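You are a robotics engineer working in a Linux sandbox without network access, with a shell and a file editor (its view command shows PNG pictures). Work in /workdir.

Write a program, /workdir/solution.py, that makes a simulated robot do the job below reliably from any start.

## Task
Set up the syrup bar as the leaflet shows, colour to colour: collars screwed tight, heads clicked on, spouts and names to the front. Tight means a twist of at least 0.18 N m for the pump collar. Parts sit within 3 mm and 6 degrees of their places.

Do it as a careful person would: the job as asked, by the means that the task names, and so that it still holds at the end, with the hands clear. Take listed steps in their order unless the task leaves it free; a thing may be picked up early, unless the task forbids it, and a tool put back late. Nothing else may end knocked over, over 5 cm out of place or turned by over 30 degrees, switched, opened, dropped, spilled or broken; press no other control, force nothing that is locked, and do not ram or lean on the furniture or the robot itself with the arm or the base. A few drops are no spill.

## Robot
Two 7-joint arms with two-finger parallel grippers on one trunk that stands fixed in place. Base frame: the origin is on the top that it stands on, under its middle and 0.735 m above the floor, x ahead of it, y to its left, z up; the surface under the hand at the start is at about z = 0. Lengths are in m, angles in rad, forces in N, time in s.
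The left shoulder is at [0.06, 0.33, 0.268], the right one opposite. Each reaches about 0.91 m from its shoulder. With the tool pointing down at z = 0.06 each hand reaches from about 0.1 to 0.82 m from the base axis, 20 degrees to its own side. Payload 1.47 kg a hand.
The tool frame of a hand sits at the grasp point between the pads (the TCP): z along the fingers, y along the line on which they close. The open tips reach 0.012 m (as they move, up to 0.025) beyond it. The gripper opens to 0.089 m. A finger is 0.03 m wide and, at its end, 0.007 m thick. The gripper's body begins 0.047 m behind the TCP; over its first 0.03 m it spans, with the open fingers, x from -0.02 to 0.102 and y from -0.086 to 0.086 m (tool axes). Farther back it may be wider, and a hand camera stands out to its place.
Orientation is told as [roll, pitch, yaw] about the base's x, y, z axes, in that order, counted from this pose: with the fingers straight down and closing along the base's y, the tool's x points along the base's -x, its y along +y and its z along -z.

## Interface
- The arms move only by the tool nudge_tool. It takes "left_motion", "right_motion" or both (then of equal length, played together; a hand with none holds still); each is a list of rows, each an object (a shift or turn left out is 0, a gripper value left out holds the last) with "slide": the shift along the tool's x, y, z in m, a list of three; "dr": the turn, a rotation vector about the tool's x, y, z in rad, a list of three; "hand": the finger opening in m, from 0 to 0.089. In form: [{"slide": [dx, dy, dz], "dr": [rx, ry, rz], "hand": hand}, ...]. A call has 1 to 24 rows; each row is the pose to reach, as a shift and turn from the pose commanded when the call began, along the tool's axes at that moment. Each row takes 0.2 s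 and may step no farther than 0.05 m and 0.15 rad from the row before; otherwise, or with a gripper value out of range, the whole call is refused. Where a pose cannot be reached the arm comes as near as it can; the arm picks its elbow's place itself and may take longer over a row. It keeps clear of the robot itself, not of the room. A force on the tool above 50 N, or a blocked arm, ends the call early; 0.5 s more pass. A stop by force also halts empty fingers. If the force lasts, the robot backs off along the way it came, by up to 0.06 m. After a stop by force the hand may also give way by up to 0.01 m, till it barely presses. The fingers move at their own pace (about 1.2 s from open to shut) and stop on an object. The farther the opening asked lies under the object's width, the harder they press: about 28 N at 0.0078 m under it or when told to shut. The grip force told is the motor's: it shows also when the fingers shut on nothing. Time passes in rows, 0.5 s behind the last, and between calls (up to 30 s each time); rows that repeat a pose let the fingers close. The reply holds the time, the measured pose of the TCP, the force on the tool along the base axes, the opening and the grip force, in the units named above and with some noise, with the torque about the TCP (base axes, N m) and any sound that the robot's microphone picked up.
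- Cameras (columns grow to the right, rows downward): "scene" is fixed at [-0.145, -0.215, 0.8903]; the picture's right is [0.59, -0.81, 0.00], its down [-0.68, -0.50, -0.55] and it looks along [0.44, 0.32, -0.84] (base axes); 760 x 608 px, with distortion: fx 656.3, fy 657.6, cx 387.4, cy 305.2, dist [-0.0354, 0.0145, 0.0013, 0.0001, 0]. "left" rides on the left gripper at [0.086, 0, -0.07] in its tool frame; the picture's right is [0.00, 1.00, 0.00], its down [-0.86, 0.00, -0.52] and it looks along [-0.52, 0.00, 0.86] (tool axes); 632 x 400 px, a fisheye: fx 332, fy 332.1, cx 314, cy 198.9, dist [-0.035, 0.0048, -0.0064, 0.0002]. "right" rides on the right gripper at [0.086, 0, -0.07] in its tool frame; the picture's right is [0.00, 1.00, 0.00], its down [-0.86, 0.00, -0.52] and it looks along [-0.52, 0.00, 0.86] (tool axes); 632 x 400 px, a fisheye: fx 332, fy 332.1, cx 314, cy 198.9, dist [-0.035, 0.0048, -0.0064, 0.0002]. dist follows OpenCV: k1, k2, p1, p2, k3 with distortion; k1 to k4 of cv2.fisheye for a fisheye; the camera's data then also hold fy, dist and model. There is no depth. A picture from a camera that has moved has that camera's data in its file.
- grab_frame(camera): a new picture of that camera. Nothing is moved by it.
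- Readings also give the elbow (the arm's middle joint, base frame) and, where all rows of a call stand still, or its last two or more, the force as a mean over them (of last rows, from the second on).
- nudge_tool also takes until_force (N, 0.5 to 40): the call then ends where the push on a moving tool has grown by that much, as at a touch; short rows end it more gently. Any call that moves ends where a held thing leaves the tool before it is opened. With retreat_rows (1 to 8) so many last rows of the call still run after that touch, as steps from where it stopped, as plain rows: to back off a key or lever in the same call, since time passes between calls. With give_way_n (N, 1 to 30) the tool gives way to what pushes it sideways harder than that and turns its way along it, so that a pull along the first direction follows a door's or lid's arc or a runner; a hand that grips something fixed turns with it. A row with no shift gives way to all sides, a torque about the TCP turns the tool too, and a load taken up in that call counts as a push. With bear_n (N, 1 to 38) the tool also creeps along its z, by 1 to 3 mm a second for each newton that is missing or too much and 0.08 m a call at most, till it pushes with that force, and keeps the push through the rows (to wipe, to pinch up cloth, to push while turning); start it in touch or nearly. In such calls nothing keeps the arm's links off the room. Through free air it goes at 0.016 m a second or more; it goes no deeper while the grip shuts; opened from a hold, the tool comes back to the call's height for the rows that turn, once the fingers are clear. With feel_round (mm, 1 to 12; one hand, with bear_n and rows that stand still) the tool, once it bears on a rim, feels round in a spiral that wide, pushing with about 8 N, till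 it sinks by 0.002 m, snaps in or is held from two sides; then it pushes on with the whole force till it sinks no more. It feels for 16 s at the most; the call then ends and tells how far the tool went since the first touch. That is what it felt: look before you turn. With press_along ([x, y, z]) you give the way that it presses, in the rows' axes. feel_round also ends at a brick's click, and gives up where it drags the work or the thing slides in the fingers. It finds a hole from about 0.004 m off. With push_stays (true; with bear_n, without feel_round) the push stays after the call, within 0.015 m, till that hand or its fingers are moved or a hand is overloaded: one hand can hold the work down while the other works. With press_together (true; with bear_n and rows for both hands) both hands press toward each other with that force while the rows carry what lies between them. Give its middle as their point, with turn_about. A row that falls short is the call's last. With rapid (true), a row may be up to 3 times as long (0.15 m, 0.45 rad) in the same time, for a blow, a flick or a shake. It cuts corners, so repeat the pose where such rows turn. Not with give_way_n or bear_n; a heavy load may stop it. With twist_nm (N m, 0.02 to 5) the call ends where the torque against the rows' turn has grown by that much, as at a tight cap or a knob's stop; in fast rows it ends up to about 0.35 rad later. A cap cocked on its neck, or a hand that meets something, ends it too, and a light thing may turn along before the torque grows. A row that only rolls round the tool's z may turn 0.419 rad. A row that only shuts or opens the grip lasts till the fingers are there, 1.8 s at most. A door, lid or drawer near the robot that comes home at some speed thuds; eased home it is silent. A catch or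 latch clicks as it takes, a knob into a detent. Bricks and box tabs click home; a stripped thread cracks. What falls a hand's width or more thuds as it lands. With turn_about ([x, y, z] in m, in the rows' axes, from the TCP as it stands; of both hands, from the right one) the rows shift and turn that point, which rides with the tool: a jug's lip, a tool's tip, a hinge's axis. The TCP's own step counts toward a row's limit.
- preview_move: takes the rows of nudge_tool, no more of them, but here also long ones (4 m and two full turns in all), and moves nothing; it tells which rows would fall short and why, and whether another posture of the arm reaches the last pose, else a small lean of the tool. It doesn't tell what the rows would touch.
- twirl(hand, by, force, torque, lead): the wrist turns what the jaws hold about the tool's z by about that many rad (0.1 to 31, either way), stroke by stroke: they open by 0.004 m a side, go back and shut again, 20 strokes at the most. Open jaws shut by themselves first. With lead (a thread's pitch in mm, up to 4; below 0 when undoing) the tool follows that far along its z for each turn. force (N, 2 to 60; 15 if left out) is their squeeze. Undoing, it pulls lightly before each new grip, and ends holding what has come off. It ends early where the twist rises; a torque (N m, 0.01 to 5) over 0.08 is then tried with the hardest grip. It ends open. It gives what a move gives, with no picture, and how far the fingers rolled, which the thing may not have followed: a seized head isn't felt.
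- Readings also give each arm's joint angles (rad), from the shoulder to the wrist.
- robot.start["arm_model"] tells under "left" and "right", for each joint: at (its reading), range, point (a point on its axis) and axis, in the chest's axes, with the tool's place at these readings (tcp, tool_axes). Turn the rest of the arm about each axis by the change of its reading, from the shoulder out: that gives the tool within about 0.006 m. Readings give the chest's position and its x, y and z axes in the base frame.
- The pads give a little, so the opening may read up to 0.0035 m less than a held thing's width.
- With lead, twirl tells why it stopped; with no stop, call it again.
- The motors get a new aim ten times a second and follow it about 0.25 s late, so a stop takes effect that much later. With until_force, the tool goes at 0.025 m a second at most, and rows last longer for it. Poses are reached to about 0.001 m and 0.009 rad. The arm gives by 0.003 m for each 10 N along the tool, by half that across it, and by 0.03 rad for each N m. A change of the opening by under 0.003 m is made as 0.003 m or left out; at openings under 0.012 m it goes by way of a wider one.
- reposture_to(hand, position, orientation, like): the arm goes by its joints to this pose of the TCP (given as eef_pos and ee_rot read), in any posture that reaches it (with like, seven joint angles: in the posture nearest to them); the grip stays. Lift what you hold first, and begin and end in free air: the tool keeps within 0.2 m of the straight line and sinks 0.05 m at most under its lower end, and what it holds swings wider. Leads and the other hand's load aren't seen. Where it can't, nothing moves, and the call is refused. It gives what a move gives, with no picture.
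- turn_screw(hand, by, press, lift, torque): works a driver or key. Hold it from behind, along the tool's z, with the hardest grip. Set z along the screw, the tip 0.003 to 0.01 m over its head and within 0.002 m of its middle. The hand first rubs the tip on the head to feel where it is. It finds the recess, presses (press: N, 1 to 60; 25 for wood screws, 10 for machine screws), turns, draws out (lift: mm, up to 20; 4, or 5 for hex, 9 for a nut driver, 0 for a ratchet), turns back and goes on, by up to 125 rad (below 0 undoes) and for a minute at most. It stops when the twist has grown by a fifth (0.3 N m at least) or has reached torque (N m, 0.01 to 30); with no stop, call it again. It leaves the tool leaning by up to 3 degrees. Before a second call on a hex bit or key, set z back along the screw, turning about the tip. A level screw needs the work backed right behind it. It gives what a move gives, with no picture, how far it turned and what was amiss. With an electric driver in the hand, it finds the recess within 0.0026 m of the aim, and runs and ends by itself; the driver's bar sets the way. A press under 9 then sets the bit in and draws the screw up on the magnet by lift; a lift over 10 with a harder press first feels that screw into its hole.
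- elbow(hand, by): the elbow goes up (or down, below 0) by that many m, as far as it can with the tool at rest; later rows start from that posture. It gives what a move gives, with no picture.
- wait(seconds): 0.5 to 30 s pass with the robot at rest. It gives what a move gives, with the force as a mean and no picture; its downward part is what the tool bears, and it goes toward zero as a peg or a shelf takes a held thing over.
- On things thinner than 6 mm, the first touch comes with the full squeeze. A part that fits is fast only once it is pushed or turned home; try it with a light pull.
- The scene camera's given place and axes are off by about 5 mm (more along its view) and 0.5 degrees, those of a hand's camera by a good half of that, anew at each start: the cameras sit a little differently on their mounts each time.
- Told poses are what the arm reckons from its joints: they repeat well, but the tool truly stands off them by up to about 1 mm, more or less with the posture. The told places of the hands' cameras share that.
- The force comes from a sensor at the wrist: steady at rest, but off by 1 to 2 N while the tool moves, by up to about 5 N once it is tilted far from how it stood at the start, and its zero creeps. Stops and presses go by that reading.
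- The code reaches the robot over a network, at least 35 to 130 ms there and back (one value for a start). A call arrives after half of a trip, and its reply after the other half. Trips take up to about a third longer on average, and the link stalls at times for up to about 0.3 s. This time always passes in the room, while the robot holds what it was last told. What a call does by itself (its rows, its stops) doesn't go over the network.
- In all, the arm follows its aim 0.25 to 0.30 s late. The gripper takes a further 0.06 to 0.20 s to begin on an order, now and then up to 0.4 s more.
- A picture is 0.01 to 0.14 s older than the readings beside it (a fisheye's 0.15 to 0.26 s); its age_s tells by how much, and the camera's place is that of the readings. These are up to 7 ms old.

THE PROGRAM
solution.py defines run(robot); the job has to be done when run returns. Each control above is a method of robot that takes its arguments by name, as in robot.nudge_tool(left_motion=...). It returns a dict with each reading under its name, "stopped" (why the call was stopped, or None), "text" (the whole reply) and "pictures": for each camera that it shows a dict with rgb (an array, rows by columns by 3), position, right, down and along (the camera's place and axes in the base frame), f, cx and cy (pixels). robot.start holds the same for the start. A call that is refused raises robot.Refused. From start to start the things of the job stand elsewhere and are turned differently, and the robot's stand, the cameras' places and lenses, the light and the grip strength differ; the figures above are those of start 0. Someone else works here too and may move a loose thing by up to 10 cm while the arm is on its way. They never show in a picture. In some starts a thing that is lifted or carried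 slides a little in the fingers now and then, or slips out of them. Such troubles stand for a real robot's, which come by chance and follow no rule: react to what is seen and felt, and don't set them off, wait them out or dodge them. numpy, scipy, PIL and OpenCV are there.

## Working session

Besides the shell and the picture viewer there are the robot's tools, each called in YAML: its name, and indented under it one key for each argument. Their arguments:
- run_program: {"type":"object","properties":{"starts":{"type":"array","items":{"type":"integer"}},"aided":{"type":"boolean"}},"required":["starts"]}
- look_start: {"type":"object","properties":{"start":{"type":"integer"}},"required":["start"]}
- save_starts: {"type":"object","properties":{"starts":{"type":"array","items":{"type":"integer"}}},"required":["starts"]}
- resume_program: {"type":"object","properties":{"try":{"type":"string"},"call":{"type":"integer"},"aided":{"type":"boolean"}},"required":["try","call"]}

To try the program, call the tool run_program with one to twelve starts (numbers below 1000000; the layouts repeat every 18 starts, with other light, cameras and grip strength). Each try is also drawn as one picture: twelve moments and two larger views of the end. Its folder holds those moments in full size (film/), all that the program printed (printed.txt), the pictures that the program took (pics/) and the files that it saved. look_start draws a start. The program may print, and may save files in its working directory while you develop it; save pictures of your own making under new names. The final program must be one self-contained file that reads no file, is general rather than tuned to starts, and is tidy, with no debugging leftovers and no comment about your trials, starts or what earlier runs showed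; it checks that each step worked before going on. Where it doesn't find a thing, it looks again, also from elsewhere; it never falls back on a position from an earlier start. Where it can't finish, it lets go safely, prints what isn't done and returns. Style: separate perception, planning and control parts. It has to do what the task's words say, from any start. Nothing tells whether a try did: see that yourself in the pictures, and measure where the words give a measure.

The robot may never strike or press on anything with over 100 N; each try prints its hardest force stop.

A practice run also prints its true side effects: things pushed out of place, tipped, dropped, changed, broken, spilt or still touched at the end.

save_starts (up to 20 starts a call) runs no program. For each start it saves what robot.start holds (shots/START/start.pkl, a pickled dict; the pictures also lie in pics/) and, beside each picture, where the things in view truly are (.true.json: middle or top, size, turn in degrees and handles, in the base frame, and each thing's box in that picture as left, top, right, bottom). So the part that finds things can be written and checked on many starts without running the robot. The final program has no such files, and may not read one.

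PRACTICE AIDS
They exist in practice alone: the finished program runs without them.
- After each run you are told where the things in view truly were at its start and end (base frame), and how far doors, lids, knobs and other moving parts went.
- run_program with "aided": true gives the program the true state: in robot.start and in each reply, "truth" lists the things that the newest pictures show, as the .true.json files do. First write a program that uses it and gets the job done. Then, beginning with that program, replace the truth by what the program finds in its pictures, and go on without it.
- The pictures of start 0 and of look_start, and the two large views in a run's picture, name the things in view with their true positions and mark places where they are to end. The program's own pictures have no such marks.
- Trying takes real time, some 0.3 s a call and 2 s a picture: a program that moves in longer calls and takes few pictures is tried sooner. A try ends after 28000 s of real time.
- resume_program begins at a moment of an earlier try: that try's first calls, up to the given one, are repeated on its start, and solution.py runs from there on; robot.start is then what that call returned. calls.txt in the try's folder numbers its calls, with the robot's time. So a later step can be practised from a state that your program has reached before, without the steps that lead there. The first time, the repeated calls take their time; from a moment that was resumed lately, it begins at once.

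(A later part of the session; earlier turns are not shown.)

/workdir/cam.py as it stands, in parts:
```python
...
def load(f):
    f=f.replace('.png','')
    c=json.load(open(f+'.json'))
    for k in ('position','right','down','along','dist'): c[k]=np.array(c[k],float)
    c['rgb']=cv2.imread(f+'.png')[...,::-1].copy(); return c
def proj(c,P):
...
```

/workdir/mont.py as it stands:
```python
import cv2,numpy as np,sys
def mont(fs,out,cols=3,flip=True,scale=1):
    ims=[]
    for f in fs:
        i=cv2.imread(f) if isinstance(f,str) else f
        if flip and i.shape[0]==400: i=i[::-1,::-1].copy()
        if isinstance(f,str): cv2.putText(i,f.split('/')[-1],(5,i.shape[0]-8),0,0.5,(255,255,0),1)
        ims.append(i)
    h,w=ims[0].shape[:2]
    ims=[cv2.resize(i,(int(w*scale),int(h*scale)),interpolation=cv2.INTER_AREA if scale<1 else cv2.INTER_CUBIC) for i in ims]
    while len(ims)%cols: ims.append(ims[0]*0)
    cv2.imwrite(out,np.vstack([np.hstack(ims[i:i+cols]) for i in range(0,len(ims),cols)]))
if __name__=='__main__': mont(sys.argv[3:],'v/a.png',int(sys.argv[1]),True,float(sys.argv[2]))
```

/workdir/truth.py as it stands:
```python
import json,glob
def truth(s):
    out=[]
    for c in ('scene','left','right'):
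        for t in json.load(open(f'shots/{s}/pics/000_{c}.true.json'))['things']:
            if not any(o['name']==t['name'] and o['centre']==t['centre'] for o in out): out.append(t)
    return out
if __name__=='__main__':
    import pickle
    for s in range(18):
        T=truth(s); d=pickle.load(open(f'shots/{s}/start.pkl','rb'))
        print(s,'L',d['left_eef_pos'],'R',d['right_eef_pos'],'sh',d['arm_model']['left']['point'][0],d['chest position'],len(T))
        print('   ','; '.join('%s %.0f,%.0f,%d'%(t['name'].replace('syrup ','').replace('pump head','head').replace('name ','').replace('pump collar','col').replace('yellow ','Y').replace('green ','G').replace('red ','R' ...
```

View /workdir/v/s0.png

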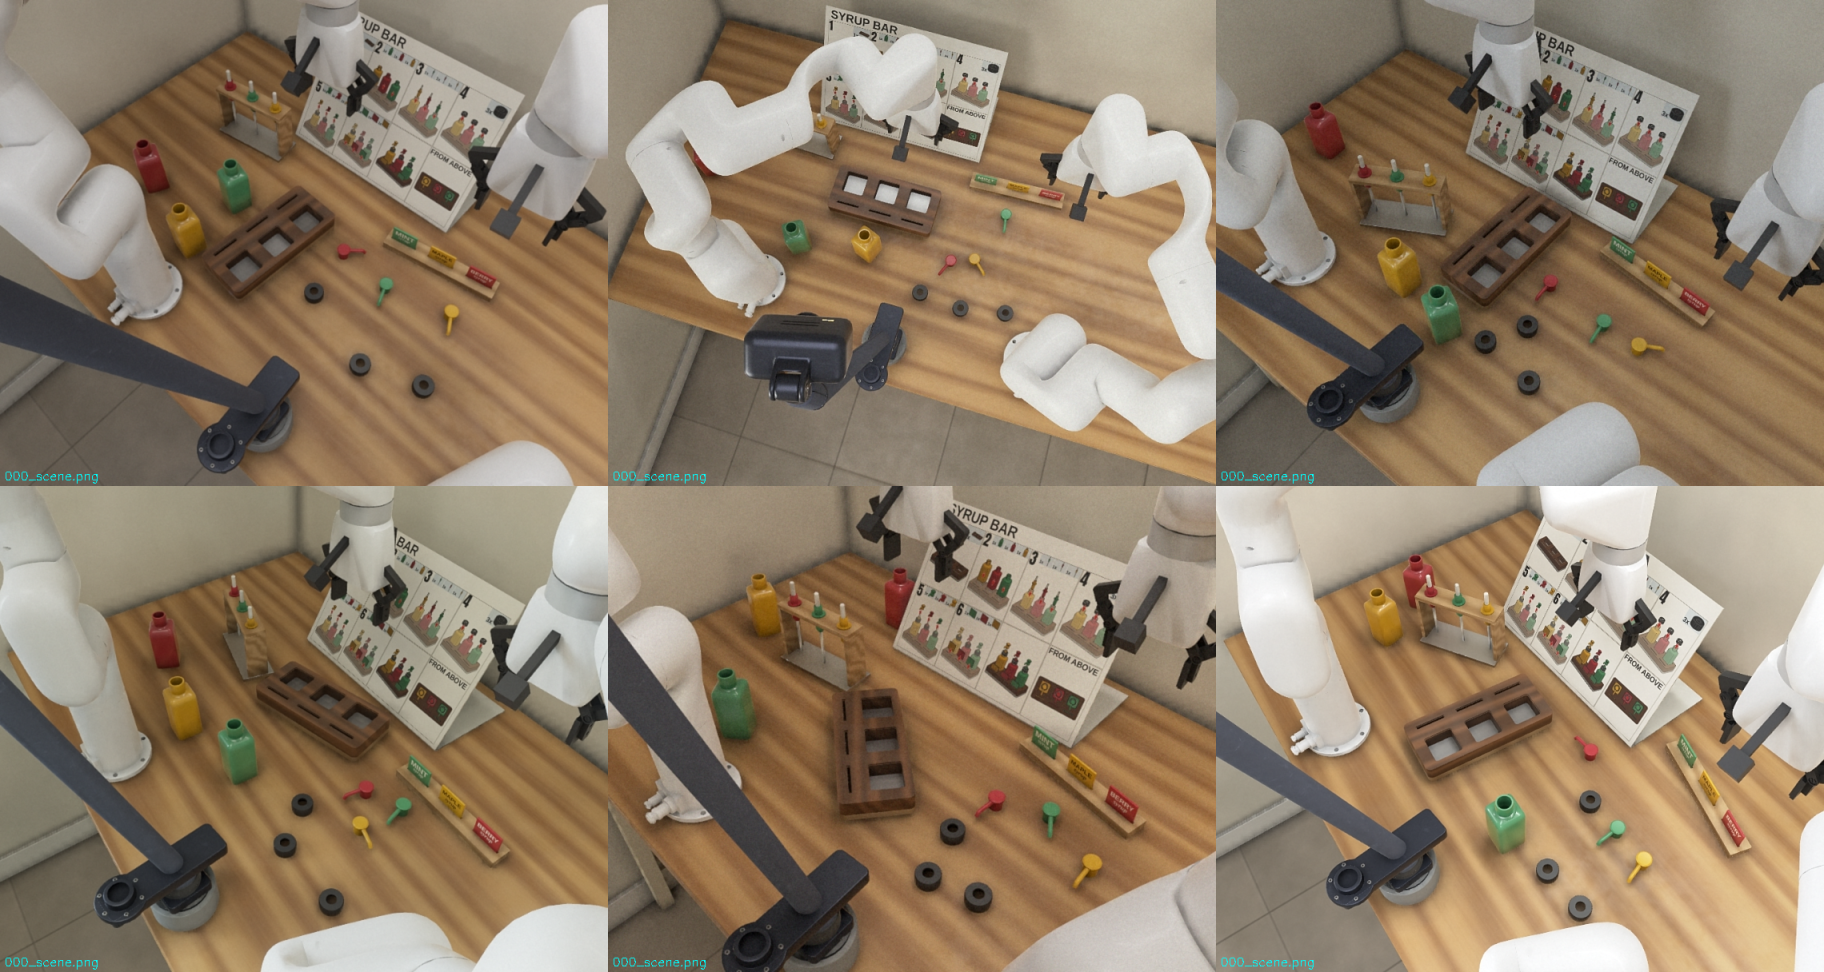

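View /workdir/v/s1.png

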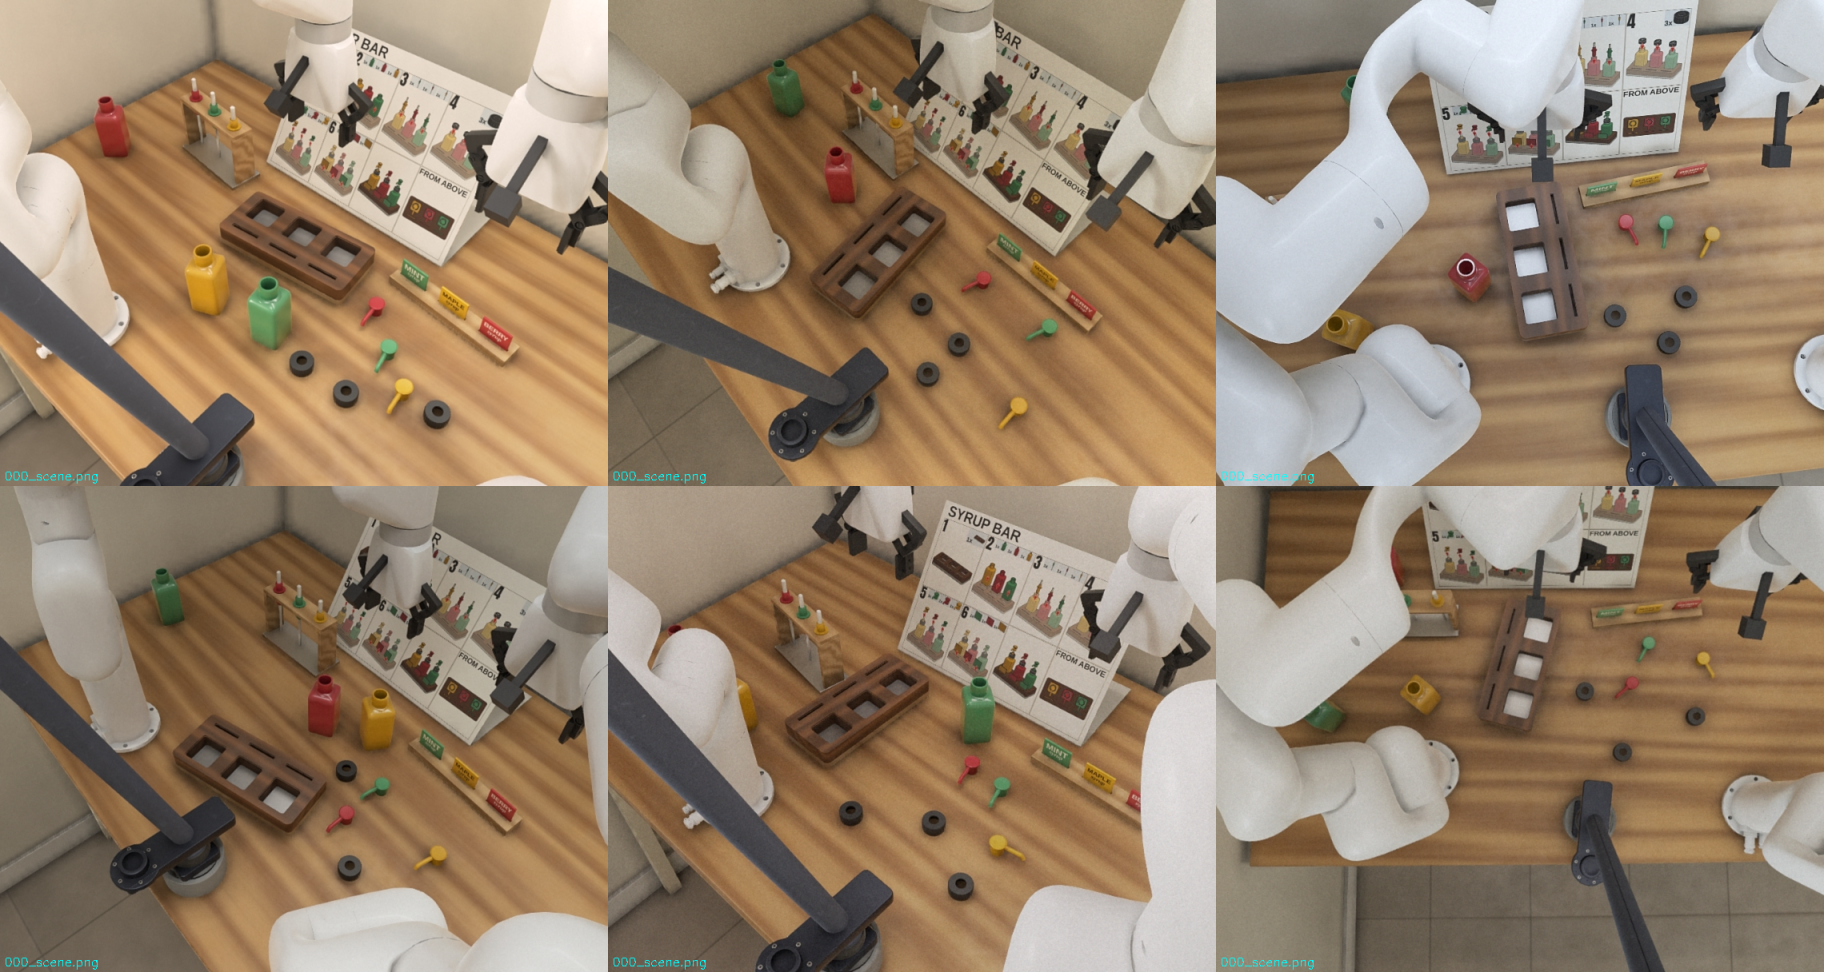

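View /workdir/v/s2.png

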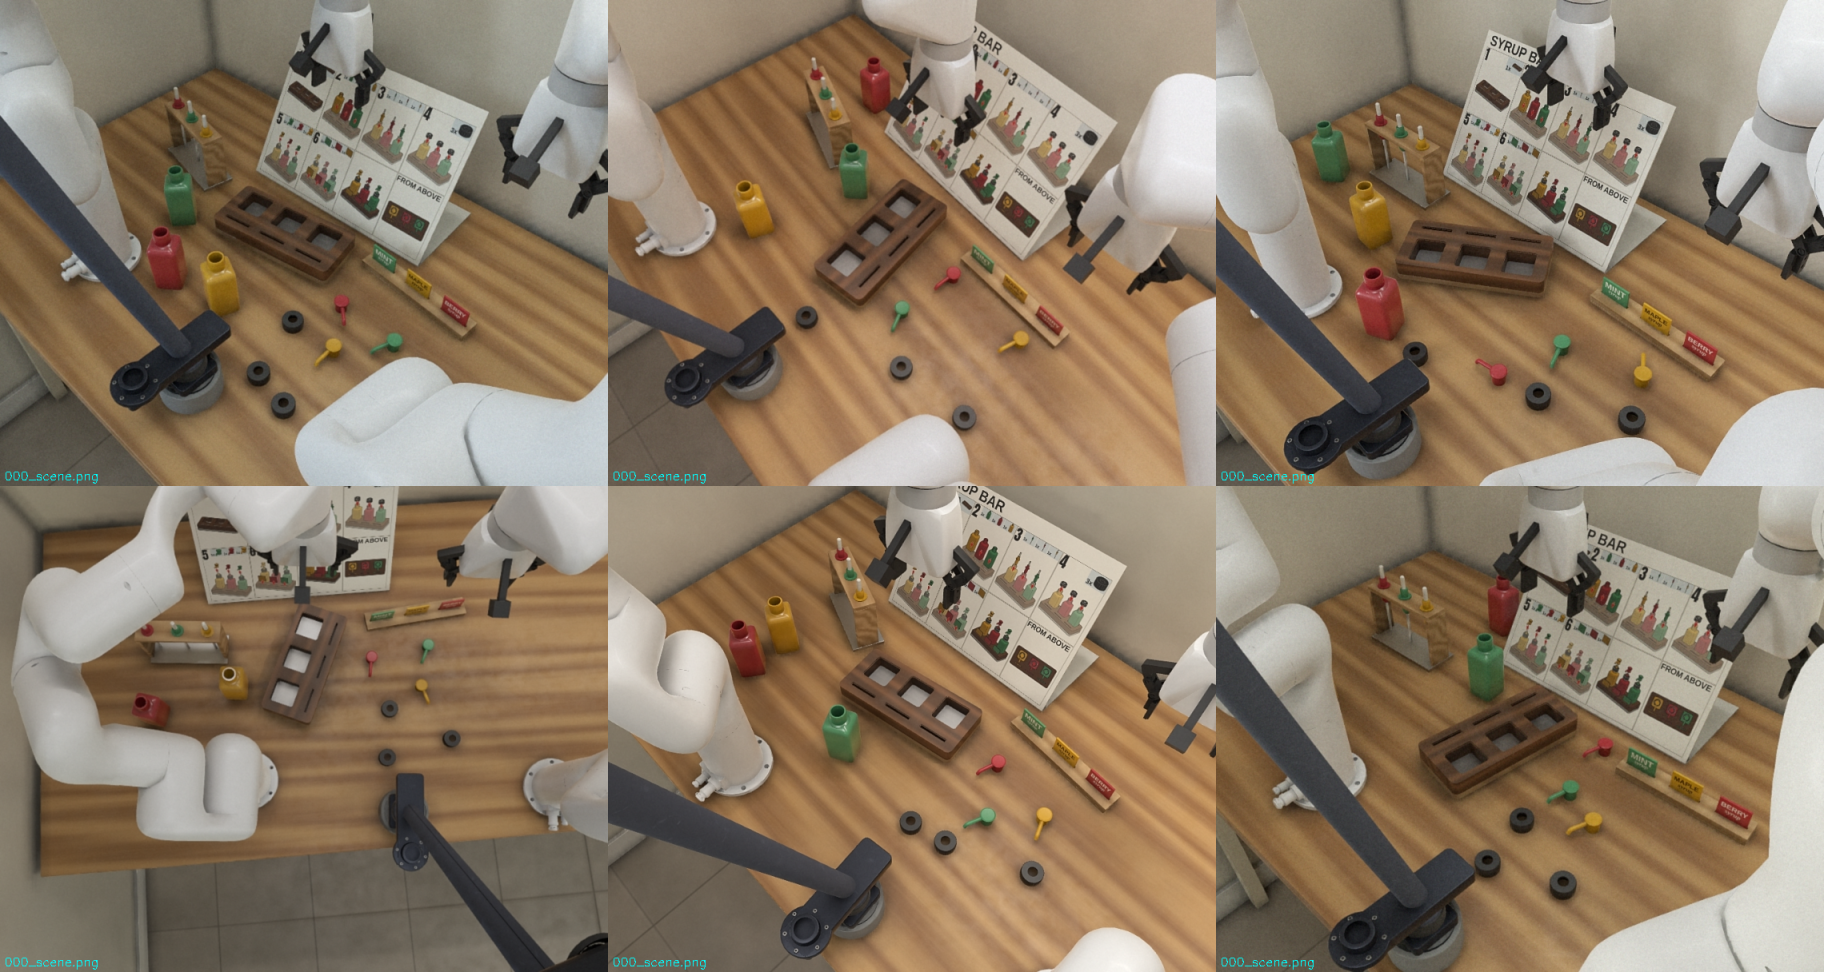

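```bash
cd /workdir && for r in 003_start3 007_start16 008_start16 009_start16 011_start16; do echo $r $(ls runs/$r/pics | grep png | tr '\n' ' '); done
```

```text
003_start3 000_left.png 000_right.png 000_scene.png 004_right.png 009_left.png 013_left.png 018_left.png 023_left.png 027_left.png 032_left.png 037_left.png 041_left.png 046_left.png 051_left.png 055_left.png 060_left.png 064_right.png 069_right.png 074_right.png 079_right.png 083_right.png 088_right.png 089_scene.png
007_start16 000_left.png 000_right.png 000_scene.png 013_left.png 018_left.png 029_left.png 034_left.png 045_left.png 050_left.png 055_left.png 061_left.png 065_left.png 070_left.png 075_left.png 081_left.png 085_left.png 090_left.png 095_left.png 101_left.png 104_left.png 109_left.png 112_scene.png
008_start16 113_scene.png 114_scene.png 122_right.png 125_right.png 128_right.png 131_right.png 134_right.png 137_right.png 140_right.png 148_right.png 151_right.png 153_right.png 160_right.png 164_right.png 171_right.png 175_right.png 177_right.png 179_right.png 182_right.png 185_scene.png
009_start16 187_scene.png 188_scene.png 195_right.png 210_right.png 217_right.png 221_right.png 223_right.png 236_right.png 240_right.png 248_right.png 251_right.png 253_right.png 267_right.png 271_right.png 278_right.png 281_right.png 283_right.png 297_right.png 301_right.png 304_scene.png
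011_start16 357_scene.png 358_scene.png 362_right.png 366_right.png 369_right.png 370_scene.png 372_right.png 375_right.png 379_right.png 383_right.png 386_right.png 387_scene.png 389_right.png 392_right.png 396_right.png 400_right.png 403_right.png 404_scene.png 406_right.png 409_right.png 412_scene.png
```

```bash
cd /workdir && P=runs/007_start16/pics; Q=runs/008_start16/pics; R=runs/009_start16/pics; S=runs/011_start16/pics; python3 mont.py 3 1 $P/000_left.png $P/000_right.png $P/013_left.png $P/018_left.png $P/061_left.png $P/065_left.png $Q/122_right.png $Q/125_right.png $R/217_right.png $R/221_right.png $S/362_right.png $S/369_right.png
```

```text
(no output)
```

View /workdir/v/a.png

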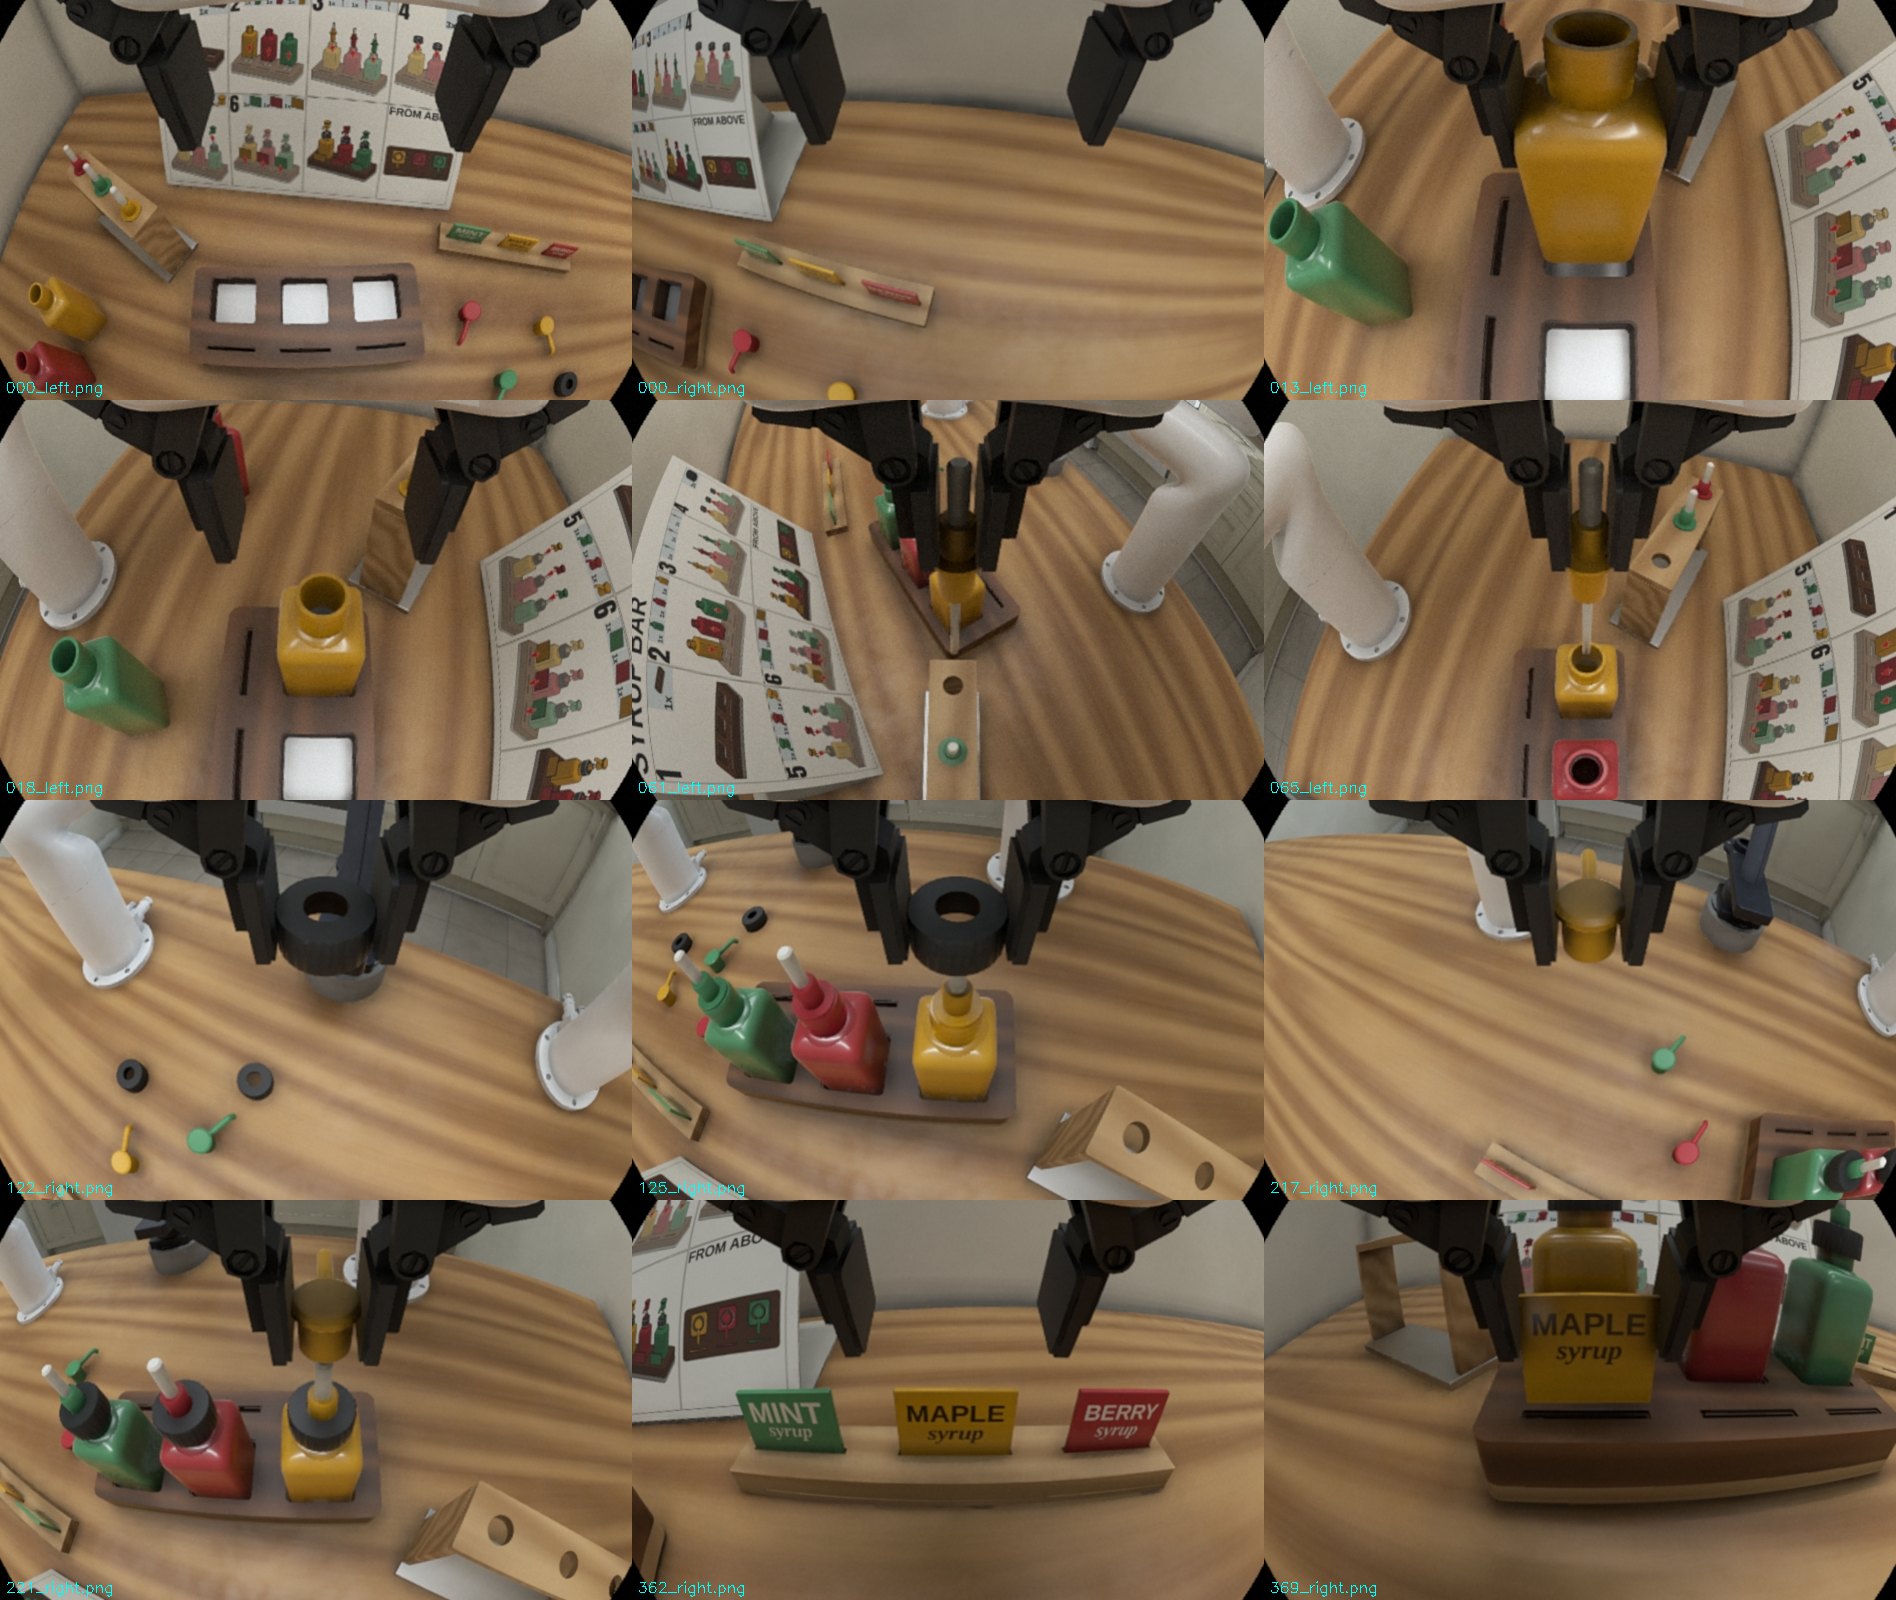

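```bash
cd /workdir && cat > st1.py <<'E'
from cam import *
from truth import truth
import colorsys
np.set_printoptions(precision=2,suppress=True,linewidth=200)
def feat(rgb):
    x=np.log(rgb.astype(float)+8); return np.stack([x[...,0]-x[...,1],x[...,1]-x[...,2],x[...,1]],-1)
for s in range(18):
    T=truth(s)
    for cam in ('scene','left'):
        c=load(f'shots/{s}/pics/000_{cam}'); im=cv2.GaussianBlur(c['rgb'],(0,0),1); F=feat(im)
        g=np.stack(np.meshgrid(np.arange(.1,.45,.005),np.arange(-.3,.5,.005),[0]),-1).reshape(-1,3)
        uv=proj(c,g).round().astype(int); H,W=im.shape[:2]; uv=uv[(uv[:,0]>=0)&(uv[:,0]<W)&(uv[:,1]>=0)&(uv[:,1]<H)]
        f=F[uv[:,1],uv[:,0]]; f=f[(f[:,0]>.15)&(f[:,1]>.25)&(f[:,0]<.5)]
        w=np.median(f,0); out=f'{s:2d} {cam[0]} wood {w} sd {(np.percentile(f,90,0)-np.percentile(f,10,0))/2.56}'
        for n in ('yellow syrup bottle','yellow pump head','red pump head','green pump head','syrup caddy'):
            t=[t for t in T if t['name']==n][0]; p=np.array(t['centre']); a=np.radians(t['yaw'])
            if 'head' in n: p=p+.016*np.array([-np.sin(a),np.cos(a),0])+[0,0,.008]
            if 'caddy' in n: p=p+.02*np.array([np.sin(a),-np.cos(a),1])
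            u=proj(c,p).round().astype(int)
            if 0<=u[0]<W and 0<=u[1]<H: out+=f' {n[0]}{n.split()[-1][0]} {F[u[1],u[0]]-w}'
        print(out)
E
python3 st1.py
```

```text
 0 s wood [0.26 0.34 4.7 ] sd [0.03 0.05 0.24] yb [-0.01  0.28  0.08] yh [ 0.01 -0.01  0.03] rh [ 0.02  0.01 -0.14] gh [ 0.01 -0.   -0.01] sc [ 0.06 -0.02 -1.09]
 0 l wood [0.28 0.37 4.79] sd [0.03 0.05 0.14] yh [-0.03  0.53  0.33] rh [ 0.39 -0.37 -0.24] gh [-0.67 -0.06  0.26]
 1 s wood [0.24 0.32 4.83] sd [0.03 0.04 0.17] yb [0.06 0.82 0.08] yh [-0.06  0.21  0.33] rh [ 0.31 -0.32 -0.12] gh [-0.57 -0.07  0.34] sc [ 0.02 -0.13 -0.32]
 1 l wood [0.27 0.37 4.87] sd [0.04 0.06 0.17] gh [-0.6  -0.11  0.37] sc [ 0.02 -0.17 -0.22]
 2 s wood [0.25 0.36 4.61] sd [0.04 0.05 0.2 ] yb [-0.01  0.59  0.24] yh [-0.05  0.51  0.38] rh [ 0.62 -0.41 -0.45] gh [-0.7  -0.06  0.33] sc [ 0.03 -0.08 -0.31]
 2 l wood [0.27 0.39 4.75] sd [0.03 0.05 0.13] yh [-0.02  0.76  0.28] rh [ 0.44 -0.39 -0.29] gh [-0.75 -0.03  0.22] sc [-0.06 -0.22 -0.23]
 3 s wood [0.26 0.42 4.65] sd [0.03 0.05 0.25] yb [0.04 1.02 0.09] yh [-0.05  0.63  0.44] rh [ 0.6  -0.42 -0.43] gh [-0.73 -0.06  0.34] sc [ 0.02 -0.12 -0.43]
 3 l wood [0.23 0.37 4.64] sd [0.03 0.06 0.22] rh [ 0.56 -0.38 -0.31] gh [-0.7  -0.02  0.37] sc [-0.03 -0.16 -0.34]
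 4 s wood [0.31 0.4  4.67] sd [0.03 0.05 0.24] yb [ 0.08  1.18 -0.05] yh [-0.03  0.69  0.37] rh [ 0.67 -0.4  -0.47] gh [-0.76 -0.    0.29] sc [ 0.04 -0.09 -0.32]
 4 l wood [0.24 0.36 4.76] sd [0.03 0.04 0.17] yb [ 0.09  1.06 -0.17] yh [-0.01  0.66  0.34] rh [ 0.54 -0.37 -0.37] gh [-0.66 -0.04  0.26]
 5 s wood [0.24 0.35 4.96] sd [0.04 0.05 0.22] yb [ 0.06  0.56 -0.06] yh [-0.07  0.28  0.26] rh [ 0.29 -0.16 -0.44] gh [-0.35 -0.02  0.13] sc [ 0.05 -0.08 -0.28]
 5 l wood [0.23 0.34 4.83] sd [0.04 0.05 0.21] yh [-0.09  0.69  0.35] rh [ 0.29 -0.35 -0.12]
 6 s wood [0.28 0.39 4.96] sd [0.04 0.06 0.24] yb [-0.01  0.53  0.19] yh [-0.11  0.32  0.38] rh [ 0.58 -0.35 -0.42] gh [-0.66 -0.07  0.33] sc [-0.14 -0.28 -0.3 ]
 6 l wood [0.23 0.36 4.99] sd [0.04 0.04 0.19] yh [-0.07  0.56  0.33] rh [ 0.4  -0.39 -0.25] gh [-0.7  -0.05  0.26] sc [-0.04 -0.22 -0.36]
 7 s wood [0.3  0.42 4.68] sd [0.03 0.05 0.26] yb [-0.24 -0.32  0.53] yh [-0.04  0.42  0.42] rh [ 0.62 -0.36 -0.43] gh [-0.71 -0.02  0.36] sc [ 0.03 -0.08 -0.25]
 7 l wood [0.27 0.39 4.73] sd [0.03 0.05 0.16] rh [ 0.44 -0.37 -0.26] gh [-0.62 -0.05  0.32]
 8 s wood [0.19 0.27 4.92] sd [0.02 0.03 0.16] yb [ 0.12  0.98 -0.34] yh [-0.01  0.35  0.21] rh [ 0.42 -0.35 -0.3 ] gh [-0.61 -0.04  0.18] sc [-0.05 -0.19 -0.3 ]
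 8 l wood [0.23 0.32 4.94] sd [0.03 0.03 0.17] yh [-0.04  0.53  0.25] rh [ 0.38 -0.4  -0.22] gh [-0.6  -0.11  0.24] sc [ 0.   -0.2  -0.21]
 9 s wood [0.29 0.41 4.62] sd [0.03 0.05 0.21] yb [0.07 1.11 0.07] yh [-0.02  0.54  0.4 ] rh [ 0.6  -0.42 -0.39] gh [-0.72 -0.03  0.28] sc [-0.01 -0.14 -0.18]
 9 l wood [0.27 0.39 4.75] sd [0.03 0.06 0.16] yb [ 0.1   1.2  -0.12] yh [-0.01  0.65  0.26]
10 s wood [0.3  0.38 4.74] sd [0.05 0.05 0.27] yb [-0.24 -0.31  0.41] yh [-0.11  0.57  0.38] rh [ 0.68 -0.41 -0.54] gh [-0.73 -0.03  0.27] sc [ 0.06 -0.1  -0.34]
10 l wood [0.26 0.38 4.88] sd [0.03 0.04 0.14] yh [-0.09  0.59  0.28] rh [ 0.52 -0.39 -0.42] gh [-0.6  -0.06  0.21] sc [ 0.01 -0.19 -0.21]
11 s wood [0.26 0.36 4.7 ] sd [0.03 0.03 0.16] yb [0.03 0.45 0.08] yh [0.03 0.18 0.03] rh [ 0.06 -0.05 -0.06] gh [-0.09 -0.07 -0.14] sc [-0.2  -0.3   0.25]
11 l wood [0.28 0.4  4.84] sd [0.03 0.05 0.17] yh [-0.03  0.56  0.25] rh [ 0.6  -0.37 -0.48] gh [-0.61 -0.05  0.3 ] sc [ 0.01 -0.17 -0.2 ]
12 s wood [0.24 0.37 4.56] sd [0.03 0.06 0.26] yb [0.03 0.69 0.19] yh [-0.01  0.48  0.45] rh [ 0.66 -0.42 -0.41] gh [-0.72 -0.04  0.41] sc [ 0.03 -0.09 -0.21]
12 l wood [0.29 0.39 4.52] sd [0.03 0.06 0.16]
13 s wood [0.3  0.39 4.71] sd [0.04 0.06 0.23] yb [0.07 1.12 0.05] yh [-0.03  0.42  0.27] rh [ 0.43 -0.24 -0.43] gh [-0.39 -0.04  0.09] sc [-0.02 -0.14 -0.41]
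13 l wood [0.26 0.42 4.72] sd [0.04 0.08 0.2 ] yh [-0.04  0.65  0.36] rh [ 0.5  -0.39 -0.26]
14 s wood [0.26 0.37 4.69] sd [0.04 0.06 0.26] yb [0.07 0.99 0.  ] yh [-0.02  0.65  0.35] rh [ 0.61 -0.42 -0.37] gh [-0.75 -0.03  0.32] sc [ 0.03 -0.07 -0.24]
14 l wood [0.25 0.35 4.76] sd [0.03 0.05 0.2 ] yh [0.02 0.74 0.31]
15 s wood [0.24 0.31 4.72] sd [0.02 0.03 0.15] yb [-0.01  0.2   0.07] yh [0.01 0.42 0.2 ] rh [ 0.37 -0.26 -0.3 ] gh [-0.5  -0.02  0.18] sc [-0.02 -0.15 -0.28]
15 l wood [0.25 0.34 4.81] sd [0.03 0.04 0.17] yh [0.   0.64 0.19] rh [ 0.43 -0.37 -0.29] gh [-0.65 -0.04  0.26] sc [-0.01 -0.19 -0.26]
16 s wood [0.28 0.36 4.82] sd [0.04 0.05 0.23] yb [ 0.12  0.99 -0.26] yh [ 0.12  0.86 -0.52] rh [ 0.46 -0.03 -0.97] gh [-0.44  0.14 -0.52] sc [ 0.01 -0.13 -0.34]
16 l wood [0.26 0.36 4.69] sd [0.03 0.05 0.17] yb [-0.01  0.41  0.21] yh [-0.02  0.48  0.35] rh [ 0.48 -0.39 -0.27] gh [-0.74 -0.02  0.27] sc [-0.07 -0.27 -0.05]
17 s wood [0.26 0.4  4.64] sd [0.03 0.05 0.27] yb [-0.24 -0.31  0.51] yh [ 0.1   1.03 -0.23] rh [ 0.55  0.01 -0.98] gh [-0.47  0.15 -0.38] sc [-0.01 -0.13 -1.01]
17 l wood [0.25 0.37 4.8 ] sd [0.03 0.04 0.15] yh [-0.    0.65  0.31] rh [ 0.46 -0.39 -0.23] gh [-0.71 -0.03  0.24]
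```

```bash
cd /workdir && grep -n -i -A1 "twirl" runs/008_start16/printed.txt runs/009_start16/printed.txt | cut -c1-600; grep -n twirl runs/00[89]*/calls.txt | cut -c1-200; cat t6.py; cat runs/008_start16/pics/125_right.json
```

```text
runs/008_start16/printed.txt:5:twirl t 213.5 p [0.3624, 0.2436, 0.1499] r [0.002, 0.003, -2.5] F [0.3, 0.0, -0.2] T [-0.01, 0.04, 0.0] gap 0.0553 0.0 stop  {'fingers rolled': 12.008, 'strokes': 6}
runs/008_start16/printed.txt-6-['time: 213.5', 'fingers rolled: 12.008', 'strokes: 6']
--
runs/008_start16/printed.txt:8:twirl t 228.0 p [0.3624, 0.2433, 0.1498] r [0.005, 0.004, -2.302] F [0.7, 0.1, -0.1] T [-0.03, 0.11, 0.0] gap 0.0553 0.0 stop the twist at the wrist rose to the torque asked for {'fingers rolled': 0.716, 'strokes': 2}
runs/008_start16/printed.txt-9-['time: 228.0', 'fingers rolled: 0.716', 'strokes: 2', 'stopped: the twist at the wrist rose to the torque asked for']
--
runs/008_start16/printed.txt:11:twirl t 241.2 p [0.3621, 0.2433, 0.1496] r [0.003, 0.002, -2.475] F [0.4, -0.2, 0.0] T [0.02, 0.08, 0.01] gap 0.0548 0.1 stop the twist at the wrist rose to the torque asked for {'fingers rolled': 0.017, 'strokes': 2}
runs/008_start16/printed.txt-12-['time: 241.2', 'fingers rolled: 0.017', 'strokes: 2', 'stopped: the twist at the wrist rose to the torque asked for']
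--
runs/009_start16/printed.txt:1:twirl t 353.1 p [0.3644, 0.1639, 0.1509] r [0.0, 0.011, -2.555] F [0.0, -0.2, 0.1] T [0.02, 0.01, 0.01] gap 0.0553 0.1 stop the twist at the wrist rose to the torque asked for {'fingers rolled': 10.524, 'strokes': 6}
runs/009_start16/printed.txt-2-[1.094, 0.433, -0.089, 1.696, 0.038, 1.005, 0.407]
--
runs/009_start16/printed.txt:4:twirl t 421.1 p [0.3675, 0.0838, 0.1495] r [0.01, -0.007, -1.52] F [0.3, -0.1, 0.1] T [0.0, 0.04, 0.01] gap 0.0548 0.2 stop the twist at the wrist rose to the torque asked for {'fingers rolled': 12.689, 'strokes': 7}
runs/009_start16/printed.txt-5-[0.564, 0.255, 0.398, 1.979, -0.138, 0.93, -0.588]
runs/008_start16/calls.txt:105:105 213.5 s twirl
runs/008_start16/calls.txt:107:107 228.0 s twirl
runs/008_start16/calls.txt:109:109 241.2 s twirl
runs/009_start16/calls.txt:105:105 213.5 s twirl
runs/009_start16/calls.txt:107:107 228.0 s twirl
runs/009_start16/calls.txt:109:109 241.2 s twirl
runs/009_start16/calls.txt:160:160 353.1 s twirl
runs/009_start16/calls.txt:166:166 421.1 s twirl
def run(robot):
    b=Bot(robot); h='right'; b.pic('scene')
    cy=b.T('syrup caddy')[1]; cs=list(b.collars)
    for i,c in enumerate(COL):
        p=np.array(cs[i]['centre']); 
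        y=np.arctan2(p[1]+.33,p[0]-.06)+np.pi-1.0
        b.toz(h,.3,gap=.055); rep(b,h,[*p[:2],.3],y); b.toz(h,.06); b.toz(h,.026,step=.01,until_force=6); b.show(h,'at'); b.grip(h,0.0); b.show(h,'grip')
        b.toz(h,.26); b.pic(h)
        q=b.T(c+' syrup pump')[0]; s=[*q[:2],.26]; y=np.arctan2(s[1]+.33,s[0]-.06)+np.pi-1.0
        rep(b,h,s,y); b.toz(h,.215); b.pic(h)
        b.toz(h,.14,step=.005,until_force=4); b.show(h,'down'); b.pic(h); print(b.collars)
        if i==0:
            for k in range(3):
                r=b.call('twirl',hand=h,by=12,force=20,torque=0.25,lead=3); b.show(h,'twirl'); print([l for l in r['text'].split('\n') if not l.startswith(('left_','right_','chest'))]); b.sync(h); b.pic(h); print([(t['centre'],t['yaw']) for t in b.collars])
        elif i==1:
            for k in range(14):
                p0,R=b.cmd[h]
                rows=[dict(dr=[0,0,.2*j]) for j in range(1,3)]
                b.call('nudge_tool',right_motion=rows,bear_n=5,twist_nm=.25); b.show(h,'turn'); b.sync(h)
                if b.last['stopped'] or b.last['right_joint angles'][6]>2.7: break
            b.grip(h,.05); b.pic(h); print([(t['centre'],t['yaw']) for t in b.collars])
        else:
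            b.grip(h,.05); b.pic(h); print([(t['centre'],t['yaw']) for t in b.collars])
        b.grip(h,.05); b.sync(h); b.toz(h,.24); b.pic(h)
    b.toz(h,.33);rep(b,h,[.3,-.3,.35],2.); b.pic('scene')
{"position": [0.4478, 0.251, 0.286], "right": [0.0844, -0.9965, -0.0002], "down": [-0.8532, -0.0724, 0.5166], "along": [-0.5147, -0.0434, -0.8563], "f": 332.0, "cx": 314.0, "cy": 198.9, "fy": 332.1, "dist": [-0.035, 0.0048, -0.0064, 0.0002], "model": "fisheye", "age_s": 0.194}
```

```bash
cd /workdir && python3 mont.py 4 0.75 runs/003_start3/pics/0{09,13,18,23,27,32,37,41,46,51,55,60}_left.png runs/003_start3/pics/0{64,69,74,79,83,88}_right.png; cat t2.py
```

```text
def run(robot):
    b=Bot(robot)
    for t in robot.start['truth']: print(t)
    def v(h,p,r):
        b.move(h,p,r); b.move(h,p,r); b.call('wait',seconds=0.5); b.show(h); b.pic(h)
    v('right',[0.3,-0.35,0.33],[0,0,0])
    # caddy
    v('left',[0.30,0.164,0.25],[0,0,0])
    v('left',[0.39,0.164,0.16],[0,0,0])
    v('left',[0.36,0.164,0.08],[0,0,0])
    v('left',[0.36,0.09,0.08],[0,0,0])
    v('left',[0.36,0.09,0.2],[0,0,0])
    v('left',[0.39,0.164,0.2],[0,0.5,0])
    # bottle
    v('left',[0.211,0.151,0.22],[0,0,-0.157])
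    v('left',[0.211,0.151,0.15],[0,0,-0.157])
    v('left',[0.23,0.151,0.22],[0,0.4,-0.157])
    v('left',[0.35,0.42,0.28],[0,0,-0.35])
    v('left',[0.423,0.418,0.19],[0,0,-0.35])
    v('left',[0.35,0.42,0.28],[0,0,-0.35])
    v('right',[0.3,-0.1,0.22],[0,0,0])
    v('right',[0.351,-0.103,0.06],[0,0,0])
    v('right',[0.351,-0.103,0.06],[0,0,1.2])
    v('right',[0.243,0.016,0.06],[0,0,1.2])
    v('right',[0.41,-0.155,0.09],[0,0,0])
    v('right',[0.39,-0.155,0.07],[0,-0.5,0])
    b.pic('scene')
```

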